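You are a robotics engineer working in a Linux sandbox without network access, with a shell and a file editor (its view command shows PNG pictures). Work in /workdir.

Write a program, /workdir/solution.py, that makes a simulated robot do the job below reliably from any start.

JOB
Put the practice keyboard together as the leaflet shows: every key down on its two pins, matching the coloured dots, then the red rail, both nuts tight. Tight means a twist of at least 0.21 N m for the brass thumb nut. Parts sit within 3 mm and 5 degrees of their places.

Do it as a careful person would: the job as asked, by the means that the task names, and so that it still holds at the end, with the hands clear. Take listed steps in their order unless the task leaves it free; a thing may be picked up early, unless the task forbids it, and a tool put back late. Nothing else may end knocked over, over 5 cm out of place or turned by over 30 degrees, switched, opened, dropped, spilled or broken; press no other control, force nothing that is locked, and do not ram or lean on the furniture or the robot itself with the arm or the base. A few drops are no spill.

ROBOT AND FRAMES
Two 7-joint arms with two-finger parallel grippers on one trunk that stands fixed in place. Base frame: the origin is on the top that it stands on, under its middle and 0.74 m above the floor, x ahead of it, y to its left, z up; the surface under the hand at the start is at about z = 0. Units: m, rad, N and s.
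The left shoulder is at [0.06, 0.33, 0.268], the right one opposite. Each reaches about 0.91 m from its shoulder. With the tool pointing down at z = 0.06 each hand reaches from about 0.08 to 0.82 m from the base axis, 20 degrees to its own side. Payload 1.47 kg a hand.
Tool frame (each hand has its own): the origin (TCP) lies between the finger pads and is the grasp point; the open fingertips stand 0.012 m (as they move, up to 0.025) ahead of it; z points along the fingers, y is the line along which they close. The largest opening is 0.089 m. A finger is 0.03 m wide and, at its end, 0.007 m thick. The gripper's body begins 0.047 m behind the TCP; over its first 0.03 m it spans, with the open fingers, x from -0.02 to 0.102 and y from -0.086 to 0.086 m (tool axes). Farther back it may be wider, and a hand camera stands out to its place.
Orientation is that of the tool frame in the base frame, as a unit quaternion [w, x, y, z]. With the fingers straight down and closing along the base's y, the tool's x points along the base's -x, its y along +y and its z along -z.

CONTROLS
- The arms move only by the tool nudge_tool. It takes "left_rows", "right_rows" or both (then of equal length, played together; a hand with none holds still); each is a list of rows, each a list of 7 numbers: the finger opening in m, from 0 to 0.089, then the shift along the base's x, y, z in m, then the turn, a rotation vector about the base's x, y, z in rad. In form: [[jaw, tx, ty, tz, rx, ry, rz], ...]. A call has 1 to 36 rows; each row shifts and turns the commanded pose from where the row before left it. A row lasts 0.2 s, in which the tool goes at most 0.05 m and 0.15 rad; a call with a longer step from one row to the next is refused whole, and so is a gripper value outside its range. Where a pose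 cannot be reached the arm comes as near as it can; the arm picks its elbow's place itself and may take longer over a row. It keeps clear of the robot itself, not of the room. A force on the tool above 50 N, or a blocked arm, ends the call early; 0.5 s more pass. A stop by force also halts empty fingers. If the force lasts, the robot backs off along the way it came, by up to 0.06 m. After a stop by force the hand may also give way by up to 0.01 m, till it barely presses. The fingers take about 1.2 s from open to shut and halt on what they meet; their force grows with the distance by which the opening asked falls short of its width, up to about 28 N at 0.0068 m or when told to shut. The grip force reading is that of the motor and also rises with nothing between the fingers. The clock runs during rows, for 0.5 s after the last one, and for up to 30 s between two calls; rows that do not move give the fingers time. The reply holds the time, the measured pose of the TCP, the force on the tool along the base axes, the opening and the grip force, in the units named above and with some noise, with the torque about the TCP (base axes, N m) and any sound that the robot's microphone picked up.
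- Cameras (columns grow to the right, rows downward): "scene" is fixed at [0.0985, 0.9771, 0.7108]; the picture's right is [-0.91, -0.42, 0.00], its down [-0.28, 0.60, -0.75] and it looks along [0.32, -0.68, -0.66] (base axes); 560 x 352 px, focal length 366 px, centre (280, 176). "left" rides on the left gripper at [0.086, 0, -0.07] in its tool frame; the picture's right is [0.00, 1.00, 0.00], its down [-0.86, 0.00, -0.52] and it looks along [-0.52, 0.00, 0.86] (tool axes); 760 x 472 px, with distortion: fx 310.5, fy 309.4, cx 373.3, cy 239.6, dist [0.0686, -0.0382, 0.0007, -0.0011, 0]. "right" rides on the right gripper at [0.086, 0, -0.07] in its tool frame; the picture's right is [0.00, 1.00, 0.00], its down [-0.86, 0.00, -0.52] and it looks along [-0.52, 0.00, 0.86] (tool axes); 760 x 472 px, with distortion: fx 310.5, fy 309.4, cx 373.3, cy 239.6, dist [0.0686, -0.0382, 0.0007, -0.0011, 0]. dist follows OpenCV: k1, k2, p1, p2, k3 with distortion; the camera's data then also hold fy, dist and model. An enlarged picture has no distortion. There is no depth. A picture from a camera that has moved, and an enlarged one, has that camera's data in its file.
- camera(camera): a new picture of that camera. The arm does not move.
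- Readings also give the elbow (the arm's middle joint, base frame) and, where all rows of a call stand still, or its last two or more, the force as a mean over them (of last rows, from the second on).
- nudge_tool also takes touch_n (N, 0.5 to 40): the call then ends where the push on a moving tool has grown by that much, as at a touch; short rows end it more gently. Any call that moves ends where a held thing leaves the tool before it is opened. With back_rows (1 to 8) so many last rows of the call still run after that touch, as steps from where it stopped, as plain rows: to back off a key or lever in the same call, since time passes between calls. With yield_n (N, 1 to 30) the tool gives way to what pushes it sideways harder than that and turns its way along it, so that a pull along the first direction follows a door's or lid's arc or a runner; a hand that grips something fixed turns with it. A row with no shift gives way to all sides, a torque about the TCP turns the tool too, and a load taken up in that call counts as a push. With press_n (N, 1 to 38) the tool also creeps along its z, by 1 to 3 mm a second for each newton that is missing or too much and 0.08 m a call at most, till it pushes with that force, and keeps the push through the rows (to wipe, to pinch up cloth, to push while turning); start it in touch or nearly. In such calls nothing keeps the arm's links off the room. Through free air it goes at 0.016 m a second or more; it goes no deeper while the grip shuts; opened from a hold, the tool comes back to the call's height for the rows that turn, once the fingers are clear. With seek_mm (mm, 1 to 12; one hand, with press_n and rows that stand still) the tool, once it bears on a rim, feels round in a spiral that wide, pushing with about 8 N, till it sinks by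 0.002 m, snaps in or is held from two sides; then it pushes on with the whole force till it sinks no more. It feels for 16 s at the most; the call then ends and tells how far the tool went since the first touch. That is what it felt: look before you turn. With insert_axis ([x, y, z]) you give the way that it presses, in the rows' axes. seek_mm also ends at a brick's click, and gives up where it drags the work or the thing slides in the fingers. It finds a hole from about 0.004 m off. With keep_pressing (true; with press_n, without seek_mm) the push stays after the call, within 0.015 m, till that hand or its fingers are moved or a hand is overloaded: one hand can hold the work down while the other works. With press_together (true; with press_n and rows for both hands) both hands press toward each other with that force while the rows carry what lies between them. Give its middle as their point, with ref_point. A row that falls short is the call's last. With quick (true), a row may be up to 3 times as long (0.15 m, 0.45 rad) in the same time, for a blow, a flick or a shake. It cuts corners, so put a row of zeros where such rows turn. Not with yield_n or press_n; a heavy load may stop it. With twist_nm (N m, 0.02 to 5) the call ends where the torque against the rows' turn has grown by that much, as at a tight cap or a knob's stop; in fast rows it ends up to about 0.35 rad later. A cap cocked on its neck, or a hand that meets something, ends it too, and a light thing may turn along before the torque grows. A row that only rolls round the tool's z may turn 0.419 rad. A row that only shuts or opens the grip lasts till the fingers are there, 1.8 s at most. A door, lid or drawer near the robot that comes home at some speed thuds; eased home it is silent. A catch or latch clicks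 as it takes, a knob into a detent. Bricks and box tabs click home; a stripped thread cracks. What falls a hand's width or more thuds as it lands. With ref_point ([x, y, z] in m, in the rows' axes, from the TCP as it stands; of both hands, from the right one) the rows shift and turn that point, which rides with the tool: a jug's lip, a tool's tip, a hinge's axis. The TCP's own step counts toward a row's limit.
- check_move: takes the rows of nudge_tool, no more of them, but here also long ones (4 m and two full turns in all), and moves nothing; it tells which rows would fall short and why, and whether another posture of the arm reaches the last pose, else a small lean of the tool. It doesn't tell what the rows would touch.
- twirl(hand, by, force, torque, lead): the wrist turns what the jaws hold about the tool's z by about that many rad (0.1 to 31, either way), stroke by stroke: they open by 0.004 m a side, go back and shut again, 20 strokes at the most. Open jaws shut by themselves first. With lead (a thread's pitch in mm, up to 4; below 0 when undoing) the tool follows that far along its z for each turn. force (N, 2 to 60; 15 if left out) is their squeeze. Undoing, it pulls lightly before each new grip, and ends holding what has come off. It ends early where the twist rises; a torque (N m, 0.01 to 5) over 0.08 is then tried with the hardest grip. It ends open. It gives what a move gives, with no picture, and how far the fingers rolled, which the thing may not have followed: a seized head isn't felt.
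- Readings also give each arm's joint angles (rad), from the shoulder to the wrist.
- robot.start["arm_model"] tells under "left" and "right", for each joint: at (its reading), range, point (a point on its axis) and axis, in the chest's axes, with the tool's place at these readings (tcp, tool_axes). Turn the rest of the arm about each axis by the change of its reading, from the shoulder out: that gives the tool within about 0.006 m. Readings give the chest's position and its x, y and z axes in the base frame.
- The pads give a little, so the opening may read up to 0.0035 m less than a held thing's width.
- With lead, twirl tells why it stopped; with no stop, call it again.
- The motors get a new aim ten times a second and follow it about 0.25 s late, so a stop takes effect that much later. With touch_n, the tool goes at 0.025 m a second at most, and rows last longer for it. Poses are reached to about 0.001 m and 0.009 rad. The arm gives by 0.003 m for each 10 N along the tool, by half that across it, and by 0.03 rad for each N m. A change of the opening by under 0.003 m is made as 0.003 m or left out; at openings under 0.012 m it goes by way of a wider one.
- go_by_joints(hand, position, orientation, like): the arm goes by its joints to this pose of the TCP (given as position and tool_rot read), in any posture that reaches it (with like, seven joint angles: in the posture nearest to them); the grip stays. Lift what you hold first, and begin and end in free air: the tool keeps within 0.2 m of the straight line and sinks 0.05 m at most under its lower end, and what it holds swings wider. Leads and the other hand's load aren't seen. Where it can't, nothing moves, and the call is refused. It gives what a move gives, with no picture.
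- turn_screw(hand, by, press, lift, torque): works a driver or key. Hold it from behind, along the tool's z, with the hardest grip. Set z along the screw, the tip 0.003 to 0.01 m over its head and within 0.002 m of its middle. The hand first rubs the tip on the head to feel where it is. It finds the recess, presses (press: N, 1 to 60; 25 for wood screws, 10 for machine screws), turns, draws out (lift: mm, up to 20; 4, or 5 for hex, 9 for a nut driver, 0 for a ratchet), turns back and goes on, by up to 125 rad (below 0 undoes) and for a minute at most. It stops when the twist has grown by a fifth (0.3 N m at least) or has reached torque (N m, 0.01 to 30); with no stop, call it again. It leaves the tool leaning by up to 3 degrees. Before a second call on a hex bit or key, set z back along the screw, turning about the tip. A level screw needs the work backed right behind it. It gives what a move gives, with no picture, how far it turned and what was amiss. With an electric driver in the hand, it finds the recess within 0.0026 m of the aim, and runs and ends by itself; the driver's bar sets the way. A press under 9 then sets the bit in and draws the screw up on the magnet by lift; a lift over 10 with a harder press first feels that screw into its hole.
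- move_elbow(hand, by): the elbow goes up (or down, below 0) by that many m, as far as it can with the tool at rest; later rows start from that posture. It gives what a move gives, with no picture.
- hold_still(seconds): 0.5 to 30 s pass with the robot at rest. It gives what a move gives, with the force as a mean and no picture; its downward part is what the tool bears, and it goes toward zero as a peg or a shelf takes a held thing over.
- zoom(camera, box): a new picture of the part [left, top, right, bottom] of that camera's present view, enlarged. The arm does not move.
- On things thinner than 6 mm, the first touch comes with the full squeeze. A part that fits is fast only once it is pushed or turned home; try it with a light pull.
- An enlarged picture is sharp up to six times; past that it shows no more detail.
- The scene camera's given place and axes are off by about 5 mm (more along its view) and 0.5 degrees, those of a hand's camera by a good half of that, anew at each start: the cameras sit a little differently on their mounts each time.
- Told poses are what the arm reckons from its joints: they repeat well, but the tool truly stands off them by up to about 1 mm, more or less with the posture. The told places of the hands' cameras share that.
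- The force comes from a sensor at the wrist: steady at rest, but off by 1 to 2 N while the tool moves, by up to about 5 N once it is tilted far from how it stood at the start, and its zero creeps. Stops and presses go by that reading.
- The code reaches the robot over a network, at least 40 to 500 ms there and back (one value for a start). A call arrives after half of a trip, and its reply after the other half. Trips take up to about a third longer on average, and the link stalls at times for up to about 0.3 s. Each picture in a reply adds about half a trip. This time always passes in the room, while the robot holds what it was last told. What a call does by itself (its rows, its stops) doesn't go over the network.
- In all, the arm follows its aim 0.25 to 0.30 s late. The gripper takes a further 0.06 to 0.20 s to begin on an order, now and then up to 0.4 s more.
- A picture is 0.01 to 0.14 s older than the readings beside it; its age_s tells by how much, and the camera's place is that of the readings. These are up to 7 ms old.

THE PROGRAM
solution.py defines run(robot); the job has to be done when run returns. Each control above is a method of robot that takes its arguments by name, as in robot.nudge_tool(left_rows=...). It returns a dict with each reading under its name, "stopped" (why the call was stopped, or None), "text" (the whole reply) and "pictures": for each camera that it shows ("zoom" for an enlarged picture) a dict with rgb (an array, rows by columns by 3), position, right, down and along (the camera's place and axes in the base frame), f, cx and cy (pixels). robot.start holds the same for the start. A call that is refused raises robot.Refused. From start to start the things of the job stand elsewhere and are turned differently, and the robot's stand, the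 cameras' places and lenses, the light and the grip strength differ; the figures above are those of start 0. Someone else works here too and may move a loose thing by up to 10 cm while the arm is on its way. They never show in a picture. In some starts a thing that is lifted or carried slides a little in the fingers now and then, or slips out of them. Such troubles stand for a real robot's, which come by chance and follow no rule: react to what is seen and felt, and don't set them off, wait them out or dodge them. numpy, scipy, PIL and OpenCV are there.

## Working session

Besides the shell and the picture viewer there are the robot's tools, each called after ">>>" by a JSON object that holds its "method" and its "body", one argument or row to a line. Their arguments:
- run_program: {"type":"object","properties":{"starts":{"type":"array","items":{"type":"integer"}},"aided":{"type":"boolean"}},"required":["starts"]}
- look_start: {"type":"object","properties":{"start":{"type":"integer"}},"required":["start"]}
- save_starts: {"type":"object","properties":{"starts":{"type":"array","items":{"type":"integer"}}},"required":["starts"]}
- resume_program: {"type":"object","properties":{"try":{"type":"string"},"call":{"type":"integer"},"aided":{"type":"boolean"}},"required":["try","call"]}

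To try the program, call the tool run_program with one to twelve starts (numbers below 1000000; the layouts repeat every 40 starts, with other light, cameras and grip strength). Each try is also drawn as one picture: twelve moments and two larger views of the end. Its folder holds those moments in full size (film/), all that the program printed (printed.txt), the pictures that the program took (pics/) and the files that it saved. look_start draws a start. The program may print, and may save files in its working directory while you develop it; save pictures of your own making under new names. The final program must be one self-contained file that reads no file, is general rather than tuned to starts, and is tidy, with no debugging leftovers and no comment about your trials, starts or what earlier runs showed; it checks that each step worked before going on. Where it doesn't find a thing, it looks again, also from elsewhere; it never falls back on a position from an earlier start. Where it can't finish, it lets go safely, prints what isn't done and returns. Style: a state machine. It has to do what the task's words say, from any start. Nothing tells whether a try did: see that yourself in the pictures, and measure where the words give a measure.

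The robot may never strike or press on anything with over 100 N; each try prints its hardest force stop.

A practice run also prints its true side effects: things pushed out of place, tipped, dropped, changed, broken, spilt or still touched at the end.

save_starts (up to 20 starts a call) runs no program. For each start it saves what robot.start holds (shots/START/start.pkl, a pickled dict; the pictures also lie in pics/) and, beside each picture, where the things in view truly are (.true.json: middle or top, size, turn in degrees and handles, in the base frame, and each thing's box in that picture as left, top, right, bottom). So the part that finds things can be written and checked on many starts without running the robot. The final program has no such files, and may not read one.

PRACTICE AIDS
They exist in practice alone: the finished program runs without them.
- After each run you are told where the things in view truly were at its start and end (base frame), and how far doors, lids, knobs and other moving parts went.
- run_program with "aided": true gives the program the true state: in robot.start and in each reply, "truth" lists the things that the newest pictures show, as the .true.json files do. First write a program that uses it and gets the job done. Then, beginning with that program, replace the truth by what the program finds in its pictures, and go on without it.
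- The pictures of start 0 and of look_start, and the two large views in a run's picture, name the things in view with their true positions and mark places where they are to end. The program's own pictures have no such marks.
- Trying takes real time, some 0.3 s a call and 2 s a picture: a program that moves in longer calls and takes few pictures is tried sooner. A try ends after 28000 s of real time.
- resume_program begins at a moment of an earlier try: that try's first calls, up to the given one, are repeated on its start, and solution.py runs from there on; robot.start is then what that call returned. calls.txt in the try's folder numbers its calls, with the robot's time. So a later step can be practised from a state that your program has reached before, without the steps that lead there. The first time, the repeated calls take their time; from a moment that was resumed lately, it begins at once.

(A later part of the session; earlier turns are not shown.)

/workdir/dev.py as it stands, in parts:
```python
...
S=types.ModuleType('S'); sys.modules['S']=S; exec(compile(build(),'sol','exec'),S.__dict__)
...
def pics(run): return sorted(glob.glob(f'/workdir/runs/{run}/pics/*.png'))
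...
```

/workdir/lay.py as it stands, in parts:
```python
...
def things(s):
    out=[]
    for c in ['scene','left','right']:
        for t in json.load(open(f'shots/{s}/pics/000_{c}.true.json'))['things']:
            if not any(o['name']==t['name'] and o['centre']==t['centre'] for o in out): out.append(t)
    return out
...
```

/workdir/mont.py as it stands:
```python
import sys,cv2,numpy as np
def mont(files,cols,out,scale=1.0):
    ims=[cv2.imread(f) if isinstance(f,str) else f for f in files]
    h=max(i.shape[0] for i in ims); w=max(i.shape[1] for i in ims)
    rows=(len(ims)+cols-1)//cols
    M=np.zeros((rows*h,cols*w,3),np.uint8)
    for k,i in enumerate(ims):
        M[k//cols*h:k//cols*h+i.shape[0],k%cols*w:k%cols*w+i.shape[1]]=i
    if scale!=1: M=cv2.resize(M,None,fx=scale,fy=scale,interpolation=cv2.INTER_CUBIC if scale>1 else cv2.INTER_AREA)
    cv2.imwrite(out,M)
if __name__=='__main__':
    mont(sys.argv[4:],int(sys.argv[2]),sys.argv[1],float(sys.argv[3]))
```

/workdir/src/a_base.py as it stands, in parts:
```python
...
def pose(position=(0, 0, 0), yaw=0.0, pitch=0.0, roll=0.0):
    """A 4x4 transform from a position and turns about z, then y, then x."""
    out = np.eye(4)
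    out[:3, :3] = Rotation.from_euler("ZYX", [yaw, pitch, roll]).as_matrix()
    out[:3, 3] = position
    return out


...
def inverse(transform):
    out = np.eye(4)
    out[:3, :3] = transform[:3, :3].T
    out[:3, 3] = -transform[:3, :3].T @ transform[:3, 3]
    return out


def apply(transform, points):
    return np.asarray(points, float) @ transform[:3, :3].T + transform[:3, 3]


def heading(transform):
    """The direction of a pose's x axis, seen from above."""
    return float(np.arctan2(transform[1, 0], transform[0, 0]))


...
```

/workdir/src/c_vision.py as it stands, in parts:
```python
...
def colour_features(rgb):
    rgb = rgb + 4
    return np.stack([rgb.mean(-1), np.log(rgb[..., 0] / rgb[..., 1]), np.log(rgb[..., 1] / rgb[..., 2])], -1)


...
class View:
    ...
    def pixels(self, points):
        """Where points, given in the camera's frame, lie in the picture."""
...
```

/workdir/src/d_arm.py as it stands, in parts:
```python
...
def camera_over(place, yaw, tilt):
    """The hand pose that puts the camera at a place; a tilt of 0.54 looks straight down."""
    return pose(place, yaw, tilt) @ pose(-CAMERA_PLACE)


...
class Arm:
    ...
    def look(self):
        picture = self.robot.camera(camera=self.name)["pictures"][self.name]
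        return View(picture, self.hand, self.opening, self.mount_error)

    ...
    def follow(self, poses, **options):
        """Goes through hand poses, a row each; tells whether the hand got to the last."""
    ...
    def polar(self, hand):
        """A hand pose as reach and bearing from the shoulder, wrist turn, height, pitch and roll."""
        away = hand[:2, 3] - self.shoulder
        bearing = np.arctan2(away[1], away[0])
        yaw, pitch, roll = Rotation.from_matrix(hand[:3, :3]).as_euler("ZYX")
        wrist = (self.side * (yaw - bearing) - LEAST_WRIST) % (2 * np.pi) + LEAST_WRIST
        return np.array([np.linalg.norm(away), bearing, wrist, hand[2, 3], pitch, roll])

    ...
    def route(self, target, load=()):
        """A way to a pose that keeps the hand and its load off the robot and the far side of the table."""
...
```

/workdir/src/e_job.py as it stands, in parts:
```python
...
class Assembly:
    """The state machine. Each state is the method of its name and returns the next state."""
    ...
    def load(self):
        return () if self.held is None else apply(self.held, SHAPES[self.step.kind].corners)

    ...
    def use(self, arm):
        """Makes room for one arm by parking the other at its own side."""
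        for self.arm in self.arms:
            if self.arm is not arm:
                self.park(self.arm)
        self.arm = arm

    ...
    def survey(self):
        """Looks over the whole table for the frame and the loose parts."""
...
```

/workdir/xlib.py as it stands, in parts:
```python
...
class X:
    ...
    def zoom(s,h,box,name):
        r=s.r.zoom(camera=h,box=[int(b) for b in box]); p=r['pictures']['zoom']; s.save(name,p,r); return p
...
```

```bash
cd /workdir; python3 -c "
import pickle,numpy as np
np.set_printoptions(precision=3,suppress=True)
s=pickle.load(open('shots/0/start.pkl','rb'))
print(s['arm_model'].keys())
for h in ('left','right'):
    m=s['arm_model'][h]; print(h,m['range'])
print(s['arm_model']['left'])
"; grep -n -B12 -A25 "call 226" runs/025_start5/log.txt | cut -c1-200 | head -70
```

```text
dict_keys(['left', 'right'])
left [[-3.05433, 3.05433], [-2.02458, 2.05949], [-3.05433, 3.05433], [-0.05236, 3.15905], [-3.05433, 3.05433], [-1.65806, 3.10669], [-3.05433, 3.05433]]
right [[-3.05433, 3.05433], [-2.02458, 2.05949], [-3.05433, 3.05433], [-0.05236, 3.15905], [-3.05433, 3.05433], [-1.65806, 3.10669], [-3.05433, 3.05433]]
{'at': [1.29765, -0.58992, -1.00548, 2.19196, -0.5058, 1.32662, -2.62969], 'range': [[-3.05433, 3.05433], [-2.02458, 2.05949], [-3.05433, 3.05433], [-0.05236, 3.15905], [-3.05433, 3.05433], [-1.65806, 3.10669], [-3.05433, 3.05433]], 'point': [[0.06, 0.33, 0.0], [0.06, 0.33, 0.0], [0.016, 0.487, 0.2435], [0.065, 0.4764, 0.2592], [0.3875, 0.3384, 0.2423], [0.3875, 0.3384, 0.2423], [0.4538, 0.3012, 0.1454]], 'axis': [[0.0, 0.0, -1.0], [0.9629, 0.2697, 0.0], [0.15, -0.5357, -0.831], [0.3266, 0.8202, -0.4698], [-0.8462, 0.4751, 0.2413], [0.4897, 0.8719, 0.0005], [-0.0006, -0.0002, 1.0]], 'slides': [False, False, False, False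, False, False, False], 'tcp': [0.4539, 0.3012, -0.0044], 'tool_axes': [[-1.0, -0.0001, -0.0006], [-0.0001, 1.0, 0.0002], [0.0006, 0.0002, -1.0]]}
209-    p71 search dots [0.2 -0.1 -0.1 | 0 -0 0] sh 0.92 n 107 col 0.01
210-    p71 fit frame [0.1 -0.1 0.1 | 0 0 -1] sh 0.80 n 165 col 0.01
211-    p71 fit B [0.5 -0.0 0.4 | -0 -3 -0] sh 0.96 n 116 col 0.81
212-    off [0.53 0.07 0.75] CHOOSE
213-choose call 218 t 436.9 white key B left elbow z 0.4951
214-    plan left cost 0.63 open 0.0293 grasp [38.1 0.0 36.9 | 0 0 0] 
215-locate call 219 t 438.5 white key top C left elbow z 0.4971
216-    p72 detect top C [389.8 214.6 -0.3 | -0 -1 -67] 1.00 144 0.97
217-    plan left cost 0.63 open 0.0293 grasp [38.1 0.0 36.9 | 0 0 0] 
218-grasp call 221 t 445.8 white key top C left elbow z 0.3819
219-    p73 fit top C [-0.4 0.1 -0.1 | -0 1 -0] sh 1.00 n 90 col 0.68
220-    F [-0.4  0.3  0.3] [ 0.01 -0.12  0.01] w 0.022 held [0.0 0.0 0.0 | 0 0 0]  CARRY
221:carry call 226 t 457.0 white key top C left elbow z 0.345
222-    p74 search top C [-0.3 -0.2 -0.9 | 0 16 -1] sh 0.32 n 69 col 0.05
223-    F [-0.5 -0.2 -0.6] [0.03 0.06 0.  ] w 0.022 held [0.0 0.0 0.0 | 0 0 0]  RECOVER
224-recover call 229 t 464.0 white key top C left elbow z 0.5332
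225-      ! 231 move_elbow  ['left hand out of reach, approached as far as the arm can: row 1'] [ 0.44 -0.05  0.19]
226-carry call 231 t 466.7 white key top C left elbow z 0.5439
227-    p75 search top C [-3.0 -0.1 -1.5 | -0 -12 8] sh 0.37 n 70 col 0.02
228-    F [ 0.  -0.5 -0.8] [0.07 0.12 0.02] w 0.022 held [0.0 0.0 0.0 | 0 0 0]  RECOVER
229-recover call 233 t 467.8 white key top C left elbow z 0.523
230-      ! 235 move_elbow  ['left hand out of reach, approached as far as the arm can: row 1'] [ 0.44 -0.08  0.19]
231-shift call 235 t 470.5 white key top C left elbow z 0.5309
232-      ! 236 nudge_tool  ['left hand out of reach, approached as far as the arm can: row 2 (row 2: joint 1 at its end (1 is at the shoulder); short by 0.021 m and 0.035 rad)'] [ 0.42 -0.12  0.19]
233-recover call 236 t 472.0 white key top C left elbow z 0.423
234-      ! 238 move_elbow  ['left hand out of reach, approached as far as the arm can: row 1'] [ 0.42 -0.12  0.21]
235-carry call 238 t 474.1 white key top C left elbow z 0.4442
236-    p76 search top C [-0.5 -0.3 -1.0 | 0 17 -13] sh 0.33 n 73 col 0.06
237-    F [ 0.1 -0.1 -0.9] [ 0.01  0.13 -0.01] w 0.022 held [0.0 0.0 0.0 | 0 0 0]  RECOVER
238-recover call 240 t 475.6 white key top C left elbow z 0.456
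239-      ! 242 move_elbow  ['left hand out of reach, approached as far as the arm can: row 1'] [ 0.44 -0.03  0.19]
240-shift call 242 t 479.0 white key top C left elbow z 0.5549
241-      ! 243 nudge_tool  ['left hand out of reach, approached as far as the arm can: row 3 (row 3: joint 1 at its end (1 is at the shoulder); short by 0.008 m and 0.017 rad)'] [ 0.4  -0.12  0.18]
242-recover call 243 t 480.6 white key top C left elbow z 0.426
243-      ! 245 move_elbow  ['left hand out of reach, approached as far as the arm can: row 1'] [ 0.4  -0.12  0.2 ]
244-carry call 245 t 482.8 white key top C left elbow z 0.4411
245-    p77 search top C [-1.5 -0.1 -1.4 | 0 7 -1] sh 0.26 n 73 col 0.05
246-    F [-0.1 -0.3 -1.2] [0.05 0.08 0.02] w 0.022 held [0.0 0.0 0.0 | 0 0 0]  RECOVER
```

```bash
cd /workdir; grep -h "short" runs/025_start*/log.txt | grep CARRY | cut -c1-170 | head -40; grep -n -A30 "carry.*thumb nut 1" runs/025_start8/log.txt | cut -c1-220 | head -50
```

```text
    F [-0.1  0.6 -0.5] [-0.09 -0.04  0.  ] w 0.012 held [0.3 -0.8 -2.3 | 0 -8 5] short 6.4 CARRY
    F [ 0.   0.3 -0.7] [-0.04  0.   -0.01] w 0.0116 held [-1.2 -1.0 -1.8 | 0 -0 1] short 6.8 CARRY
    F [ 0.5 -0.4 -0.1] [0.04 0.07 0.01] w 0.0276 held [0.7 -0.1 -1.3 | -0 11 0] short 4.7 CARRY
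    F [ 0.5 -0.3 -1.2] [ 0.05  0.09 -0.01] w 0.0267 held [0.6 0.4 -0.4 | -0 -2 -0] short 6.2 CARRY
    F [ 0.6 -0.5 -1.3] [ 0.08  0.11 -0.01] w 0.0267 held [0.6 0.6 -0.3 | -0 -11 -0] short 5.4 CARRY
377:carry call 367 t 629.4 thumb nut 1 right elbow z 0.5641
378-    p114 search nut [0.3 0.7 -0.6 | -0 1 -0] sh 0.91 n 33 col 0.97
379-    p114 search dots [0.2 0.2 -0.0 | 0 -0 4] sh 0.92 n 78 col 0.47
380-    p114 fit frame [-0.0 0.1 -0.0 | -0 -0 0] sh 0.91 n 79 col 0.47
381-    F [ 0.1 -0.6 -0.8] [ 0.1   0.04 -0.01] w 0.0267 held [0.3 0.7 -0.6 | -0 1 -0]  LOWER
382-lower call 370 t 633.1 thumb nut 1 right elbow z 0.53
383-    p115 search nut [0.1 -0.3 0.2 | 0 3 -0] sh 0.94 n 32 col 0.97
384-      ! 373 nudge_tool stopped in row 4 (right hand): the force on the tool changed by as much as was asked [] [ 0.5  -0.01  0.11]
385-    p116 search nut [0.2 0.0 -0.0 | 0 -7 0] sh 0.94 n 33 col 0.97
386-    F [ 0.5 -0.3 -1.2] [ 0.05  0.09 -0.01] w 0.0267 held [0.6 0.4 -0.4 | -0 -2 -0] short 6.2 CARRY
387:carry call 375 t 638.6 thumb nut 1 right elbow z 0.493
388-    p117 search nut [0.3 0.5 -0.2 | -0 -6 -0] sh 0.82 n 33 col 0.97
389-    p117 search dots [0.2 0.1 0.0 | -0 0 -0] sh 0.92 n 65 col 0.33
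390-    p117 fit frame [0.0 -0.0 0.0 | -0 0 -0] sh 0.92 n 65 col 0.33
391-    F [ 0.6 -0.5 -1.1] [0.12 0.1  0.02] w 0.0267 held [0.9 0.9 -0.6 | -0 -8 -0]  LOWER
392-lower call 378 t 641.9 thumb nut 1 right elbow z 0.5182
393-    p118 search nut [-0.6 -0.4 0.2 | 0 5 -0] sh 0.94 n 32 col 0.97
394-      ! 381 nudge_tool stopped in row 22 (right hand): the force on the tool changed by as much as was asked [] [ 0.5  -0.01  0.11]
395-    p119 search nut [0.3 0.0 0.1 | 0 -8 0] sh 1.00 n 32 col 0.97
396-    F [ 0.6 -0.5 -1.3] [ 0.08  0.11 -0.01] w 0.0267 held [0.6 0.6 -0.3 | -0 -11 -0] short 5.4 CARRY
397:carry call 383 t 650.8 thumb nut 1 right elbow z 0.4909
398-    p120 search nut [-0.9 0.1 -0.2 | -0 17 0] sh 0.88 n 32 col 0.97
399-    p120 search dots [-0.4 -0.3 -0.1 | -0 -0 -2] sh 0.92 n 91 col 0.66
400-    p120 fit frame [-0.0 -0.1 -0.0 | 0 -0 -1] sh 0.88 n 96 col 0.66
401-    F [ 0.6 -0.6 -1. ] [0.12 0.09 0.02] w 0.0267 held [-0.3 0.7 -0.6 | 0 6 -0]  LOWER
402-lower call 386 t 653.4 thumb nut 1 right elbow z 0.499
403-    p121 search nut [0.7 -0.2 0.4 | 0 -3 0] sh 0.97 n 32 col 0.97
404-      ! 389 nudge_tool stopped in row 24 (right hand): the force on the tool changed by as much as was asked [] [ 0.5  -0.01  0.11]
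405-    p122 search nut [0.1 0.3 -0.3 | 0 0 -0] sh 0.94 n 33 col 0.97
406-    F [ 1.2 -1.3 -0.3] [ 0.03  0.08 -0.02] w 0.0267 held [0.5 0.8 -0.4 | 0 3 -0] short 0.2 TIGHTEN
407-tighten call 390 t 662.0 thumb nut 1 right elbow z 0.483
408-      ! 462 nudge_tool stopped in row 4 (right hand): the torque grew by the amount asked [] [ 0.5  -0.01  0.1 ]
409-      ! 466 nudge_tool stopped in row 5 (right hand): the torque grew by the amount asked [] [ 0.5  -0.01  0.1 ]
410-    F [ 2.4  2.7 -0.7] [ 0.05  0.06 -0.31] w 0.0264 held   RELEASE
411-release call 466 t 876.6 thumb nut 1 right elbow z 0.415
412-inspect call 468 t 879.5 thumb nut 1 right elbow z 0.429
413-    p123 search dots [-0.0 0.1 0.1 | -0 0 -1] sh 0.98 n 104 col 0.94
414-    p123 fit frame [0.0 0.0 0.0 | -0 0 0] sh 0.98 n 104 col 0.94
415-    p123 fit nut [0.0 0.0 0.0 | 0 0 0] sh 0.00 n 0 col 0.00
416-    off [0. 0. 0.] INSPECT
417-inspect call 470 t 880.9 thumb nut 1 right elbow z 0.436
418-    p124 search dots [0.0 -0.0 -0.2 | -0 -0 1] sh 0.98 n 104 col 0.94
419-    p124 fit frame [-0.0 0.0 -0.1 | -0 -0 0] sh 0.94 n 108 col 0.94
420-    p124 fit nut [0.0 0.0 0.0 | 0 0 0] sh 0.00 n 0 col 0.00
421-    off [0. 0. 0.] INSPECT
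422-inspect call 472 t 882.3 thumb nut 1 right elbow z 0.4359
423-    p125 search dots [-0.1 0.2 0.1 | 0 0 1] sh 0.95 n 104 col 0.94
424-    p125 fit frame [0.0 0.0 0.0 | -0 -0 0] sh 0.93 n 106 col 0.94
425-    p125 fit nut [0.0 0.0 0.0 | 0 0 0] sh 0.00 n 0 col 0.00
426-    off [0. 0. 0.] INSPECT
```

```bash
cd /workdir; cat > x_under.py <<'E'

def run(robot):
    A=Assembly(robot); A.survey()
    for kind in ('nut','nut','rail'):
        part=[s for s in A.loose if s.kind==kind and not getattr(s,'done',0)][0]; part.done=1
        arm=max(A.arms,key=lambda a:a.polar(part.pose)[0]); A.use(arm)
        print(kind,part.pose[:3,3])
        if kind=='rail': yaw=heading(part.pose)+np.pi/2; yaw=yaw if np.sin(yaw)*arm.side<0 else yaw+np.pi
        else: yaw=arm.polar(part.pose)[1]
        h=pose(part.pose[:3,3],yaw)@camera_over((-0.24,0,0.2),0,-0.3)
        arm.follow(arm.route(h)); v=arm.look()
        u=v.pixels(apply(inverse(v.camera),part.pose[:3,3]+(0,0,.008)))
        w=60 if kind=='nut' else 130
        robot.zoom(camera=arm.name,box=[int(u[0]-w),int(u[1]-w*.6),int(u[0]+w),int(u[1]+w*.6)])
E
python3 dev.py x_under.py; python3 -c "
from lay import things
for s in (0,2,6,7,8,10):
    print(s,[(t['name'],t['centre'],t['size'],t['yaw']) for t in things(s) if 'nut' in t['name'] or 'rail' in t['name']])"; ls runs/025_start8/pics | sed -n '105,125p' | tr '\n' ' '
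```

```text
0 [('key stop rail', [0.177, 0.101, 0.007], [0.226, 0.022, 0.014], 88.0), ('brass thumb nut', [0.133, 0.146, 0.008], [0.028, 0.027, 0.016], -93.0)]
2 [('key stop rail', [0.116, 0.059, 0.007], [0.226, 0.022, 0.014], 73.0), ('brass thumb nut', [0.295, -0.112, 0.008], [0.028, 0.027, 0.016], -121.0)]
6 [('key stop rail', [0.184, 0.122, 0.007], [0.226, 0.022, 0.014], -91.0), ('brass thumb nut', [0.243, 0.237, 0.008], [0.028, 0.027, 0.016], 171.0)]
7 [('key stop rail', [0.127, 0.129, 0.007], [0.226, 0.022, 0.014], 77.0), ('brass thumb nut', [0.183, -0.171, 0.008], [0.028, 0.027, 0.016], -148.0)]
8 [('key stop rail', [0.202, -0.189, 0.007], [0.226, 0.022, 0.014], -86.0), ('brass thumb nut', [0.125, -0.053, 0.008], [0.028, 0.027, 0.016], 67.0)]
10 [('key stop rail', [0.186, -0.035, 0.007], [0.226, 0.022, 0.014], -90.0), ('brass thumb nut', [0.12, 0.078, 0.008], [0.028, 0.027, 0.016], 20.0)]
178_right.json 178_right.png 180_right.json 180_right.png 185_right.json 185_right.png 189_right.json 189_right.png 192_right.json 192_right.png 197_right.json 197_right.png 200_right.json 200_right.png 202_right.json 202_right.png 207_right.json 207_right.png 213_left.json 213_left.png 216_left.json 
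```

```bash
cd /workdir; cat mont.py; cat > t11.py <<'E'
from dev import *
from mont import mont
P=pics('025_start8'); print(len(P))
ims=[]
for i,box in ((107,None),(113,(280,170,470,330)),(115,(280,170,470,330)),(123,None)):
    im=cv2.imread(P[i]); print(P[i])
    if box: im=cv2.resize(im[box[1]:box[3],box[0]:box[2]],(560,472),interpolation=cv2.INTER_CUBIC); im=np.pad(im,((0,0),(0,200),(0,0)))
    ims.append(im)
mont(ims,2,'v/a.png')
E
python3 t11.py
```

```text
import sys,cv2,numpy as np
def mont(files,cols,out,scale=1.0):
    ims=[cv2.imread(f) if isinstance(f,str) else f for f in files]
    h=max(i.shape[0] for i in ims); w=max(i.shape[1] for i in ims)
    rows=(len(ims)+cols-1)//cols
    M=np.zeros((rows*h,cols*w,3),np.uint8)
    for k,i in enumerate(ims):
        M[k//cols*h:k//cols*h+i.shape[0],k%cols*w:k%cols*w+i.shape[1]]=i
    if scale!=1: M=cv2.resize(M,None,fx=scale,fy=scale,interpolation=cv2.INTER_CUBIC if scale>1 else cv2.INTER_AREA)
    cv2.imwrite(out,M)
if __name__=='__main__':
    mont(sys.argv[4:],int(sys.argv[2]),sys.argv[1],float(sys.argv[3]))
133
/workdir/runs/025_start8/pics/388_right.png
/workdir/runs/025_start8/pics/410_right.png
/workdir/runs/025_start8/pics/417_right.png
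/workdir/runs/025_start8/pics/521_right.png
```

View /workdir/v/a.png

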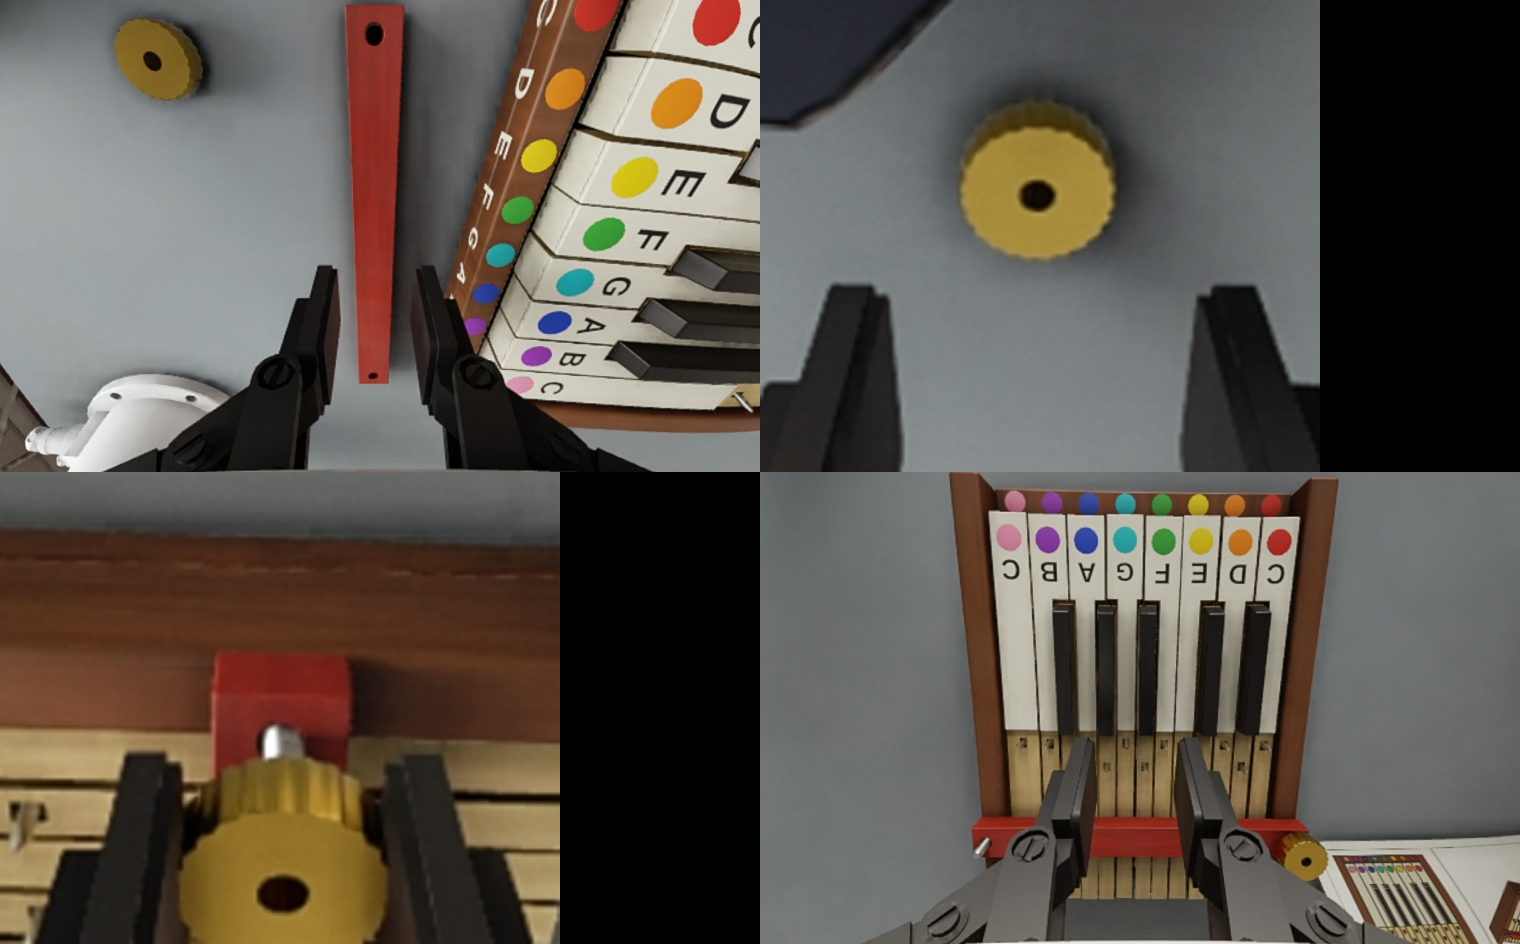

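```bash
cd /workdir; python3 - <<'E'
import re,glob,numpy as np
for d in sorted(glob.glob('runs/025*')):
    L=open(d+'/log.txt').read().split('\n'); st=''; sh=[]; big=[]
    for l in L:
        if l and l[0]!=' ': st=l
        m=re.match(r'    p(\d+) search (.+) \[(.+)\|(.+)\] sh (\S+) n (\d+) col (\S+)',l)
        if m and m[2] not in('dots','frame'):
            v=np.array((m[3]+' '+m[4]).split(),float); sh.append(float(m[5]))
            if abs(v[0])>2.5 or abs(v[2])>3 or abs(v[4])>30 or float(m[5])<.8: big.append(f'{st[:5]} p{m[1]} {m[2]} x{v[0]} z{v[2]} p{v[4]:.0f} sh{m[5]} c{m[7]}')
    print(d[9:],len(sh),np.percentile(sh,[5,50]).round(2),'; '.join(big[:6]))
E
python3 - <<'E'
import sys; sys.path.insert(0,'/workdir')
from dev import *
from mont import mont
P=pics('025_start8')
mont([cv2.resize(cv2.imread(P[i]),None,fx=1,fy=1) for i in (11,15)],2,'/workdir/v/a.png')
E
```

```text
start0 48 [0.93 0.98] carry p103 black x2.6 z0.4 p6 sh0.96 c0.76
start1 16 [0.94 0.96] 
start10 51 [0.92 0.97] 
start17 18 [0.94 0.98] 
start2 3 [0.82 0.82] 
start3 45 [0.91 0.98] 
start4 23 [0.88 0.97] 
start5 28 [0.28 0.73] lower p33 C x-0.1 z-0.1 p-9 sh0.61 c0.29; lower p34 C x0.3 z-0.1 p3 sh0.71 c0.28; lower p39 D x0.0 z-0.1 p0 sh0.63 c0.27; lower p40 D x-0.4 z-1.0 p21 sh0.69 c0.28; lower p45 E x0.3 z0.1 p-2 sh0.70 c0.35; lower p46 E x0.1 z-0.2 p-1 sh0.74 c0.36
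start6 9 [0.95 0.97] 
start7 36 [0.89 0.97] 
start8 51 [0.9  0.96] 
start9 21 [0.93 0.98] carry p33 D x-2.6 z0.1 p2 sh0.98 c0.62
```

View /workdir/v/a.png

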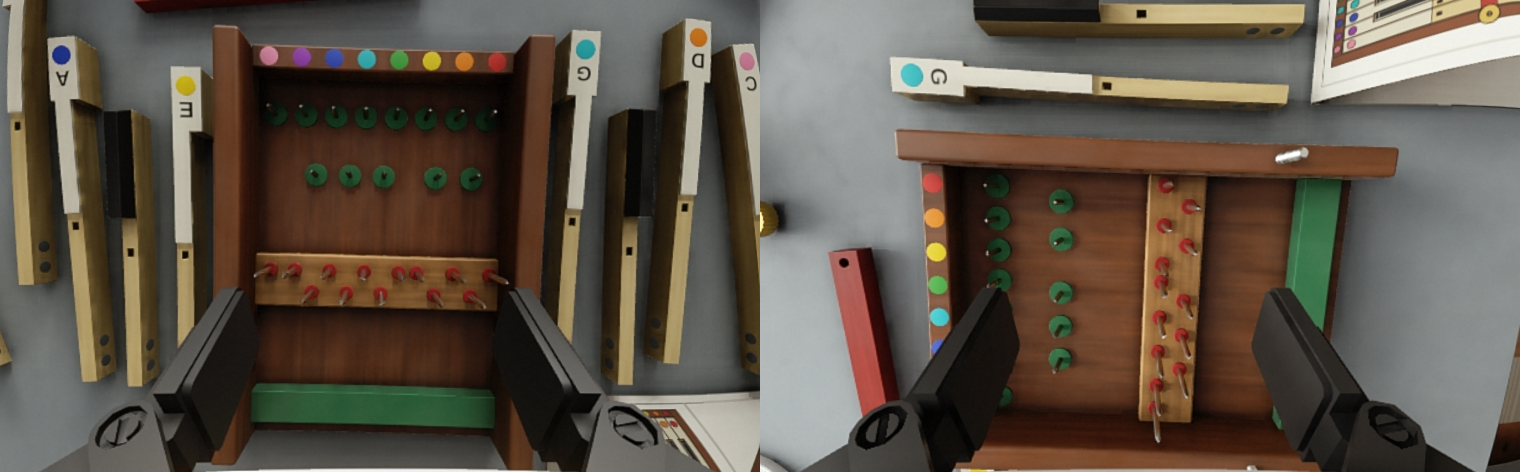

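```bash
cd /workdir; cat t8.py | head -40; python3 - <<'E'
import sys; sys.path.insert(0,'/workdir')
from dev import *
from mont import mont
P=pics('025_start5')
mont([cv2.imread(P[i])[:,200:560] for i in (32,33,39,73)],4,'/workdir/v/a.png')
im=cv2.imread(P[33])[...,::-1].astype(np.float32)
for y in range(20,300,25): print(y,im[y,375],S.colour_features(im[y,375]).round(2))
E
```

```text
from dev import *
from mont import mont
import re
MM=1e-3
def cases(run):
    L=open(f'runs/{run}/log.txt').read().split('\n'); P=pics(run)
    m=[np.array(re.search(r'\[(.*?)\]',l).group(1).split(),float)*1e-3 for l in L if 'mount' in l]
    mount={'right':m[0],'left':m[1]}; out=[]; grasp=None; st=None; first=False
    for l in L:
        if l and l[0]!=' ': st=l.split()[0]
        if st=='grasp': first=True
        g=re.search(r'plan \w+ cost .* grasp \[(.*?)\|',l)
        if g: grasp=np.array(g.group(1).split(),float)*1e-3
        g=re.match(r'\s+p(\d+) search (.+?) \[',l)
        if g and st in('carry','lower') and g.group(2) not in('dots','frame'):
            f=P[int(g.group(1))]; out.append((int(g.group(1)),st,g.group(2),f,mount[f.split('_')[-1][:-4]],grasp,first))
            if st=='lower': first=False
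    return out
if __name__=='__main__':
  for run in sys.argv[1:]:
    for i,st,kind,f,m,g,first in cases(run):
        if not first: continue
        v=view(f,S.HOLDS[kind].width,m); nom=v.hand@S.pose(-g)
        s=S.refit(v,kind,nom,S.IN_HAND)
        print(i,st,f[-9:-4],kind,f6(S.inverse(nom)@s.pose),f'{s.share:.2f} {s.count}')
20 [182. 189. 186.] [ 1.8967e+02 -4.0000e-02  2.0000e-02]
45 [187. 192. 190.] [ 1.9367e+02 -3.0000e-02  1.0000e-02]
70 [190. 196. 195.] [ 1.9767e+02 -3.0000e-02  1.0000e-02]
95 [194. 201. 199.] [ 2.02e+02 -3.00e-02  1.00e-02]
120 [196. 203. 201.] [ 2.04e+02 -3.00e-02  1.00e-02]
145 [199. 205. 203.] [ 2.0633e+02 -3.0000e-02  1.0000e-02]
170 [198. 205. 203.] [ 2.06e+02 -3.00e-02  1.00e-02]
195 [214. 219. 213.] [ 2.1933e+02 -2.0000e-02  3.0000e-02]
220 [9. 7. 4.] [10.67  0.17  0.32]
245 [181. 174. 142.] [1.6967e+02 4.0000e-02 2.0000e-01]
270 [176. 170. 145.] [1.6767e+02 3.0000e-02 1.6000e-01]
295 [163. 161. 150.] [1.62e+02 1.00e-02 7.00e-02]
```

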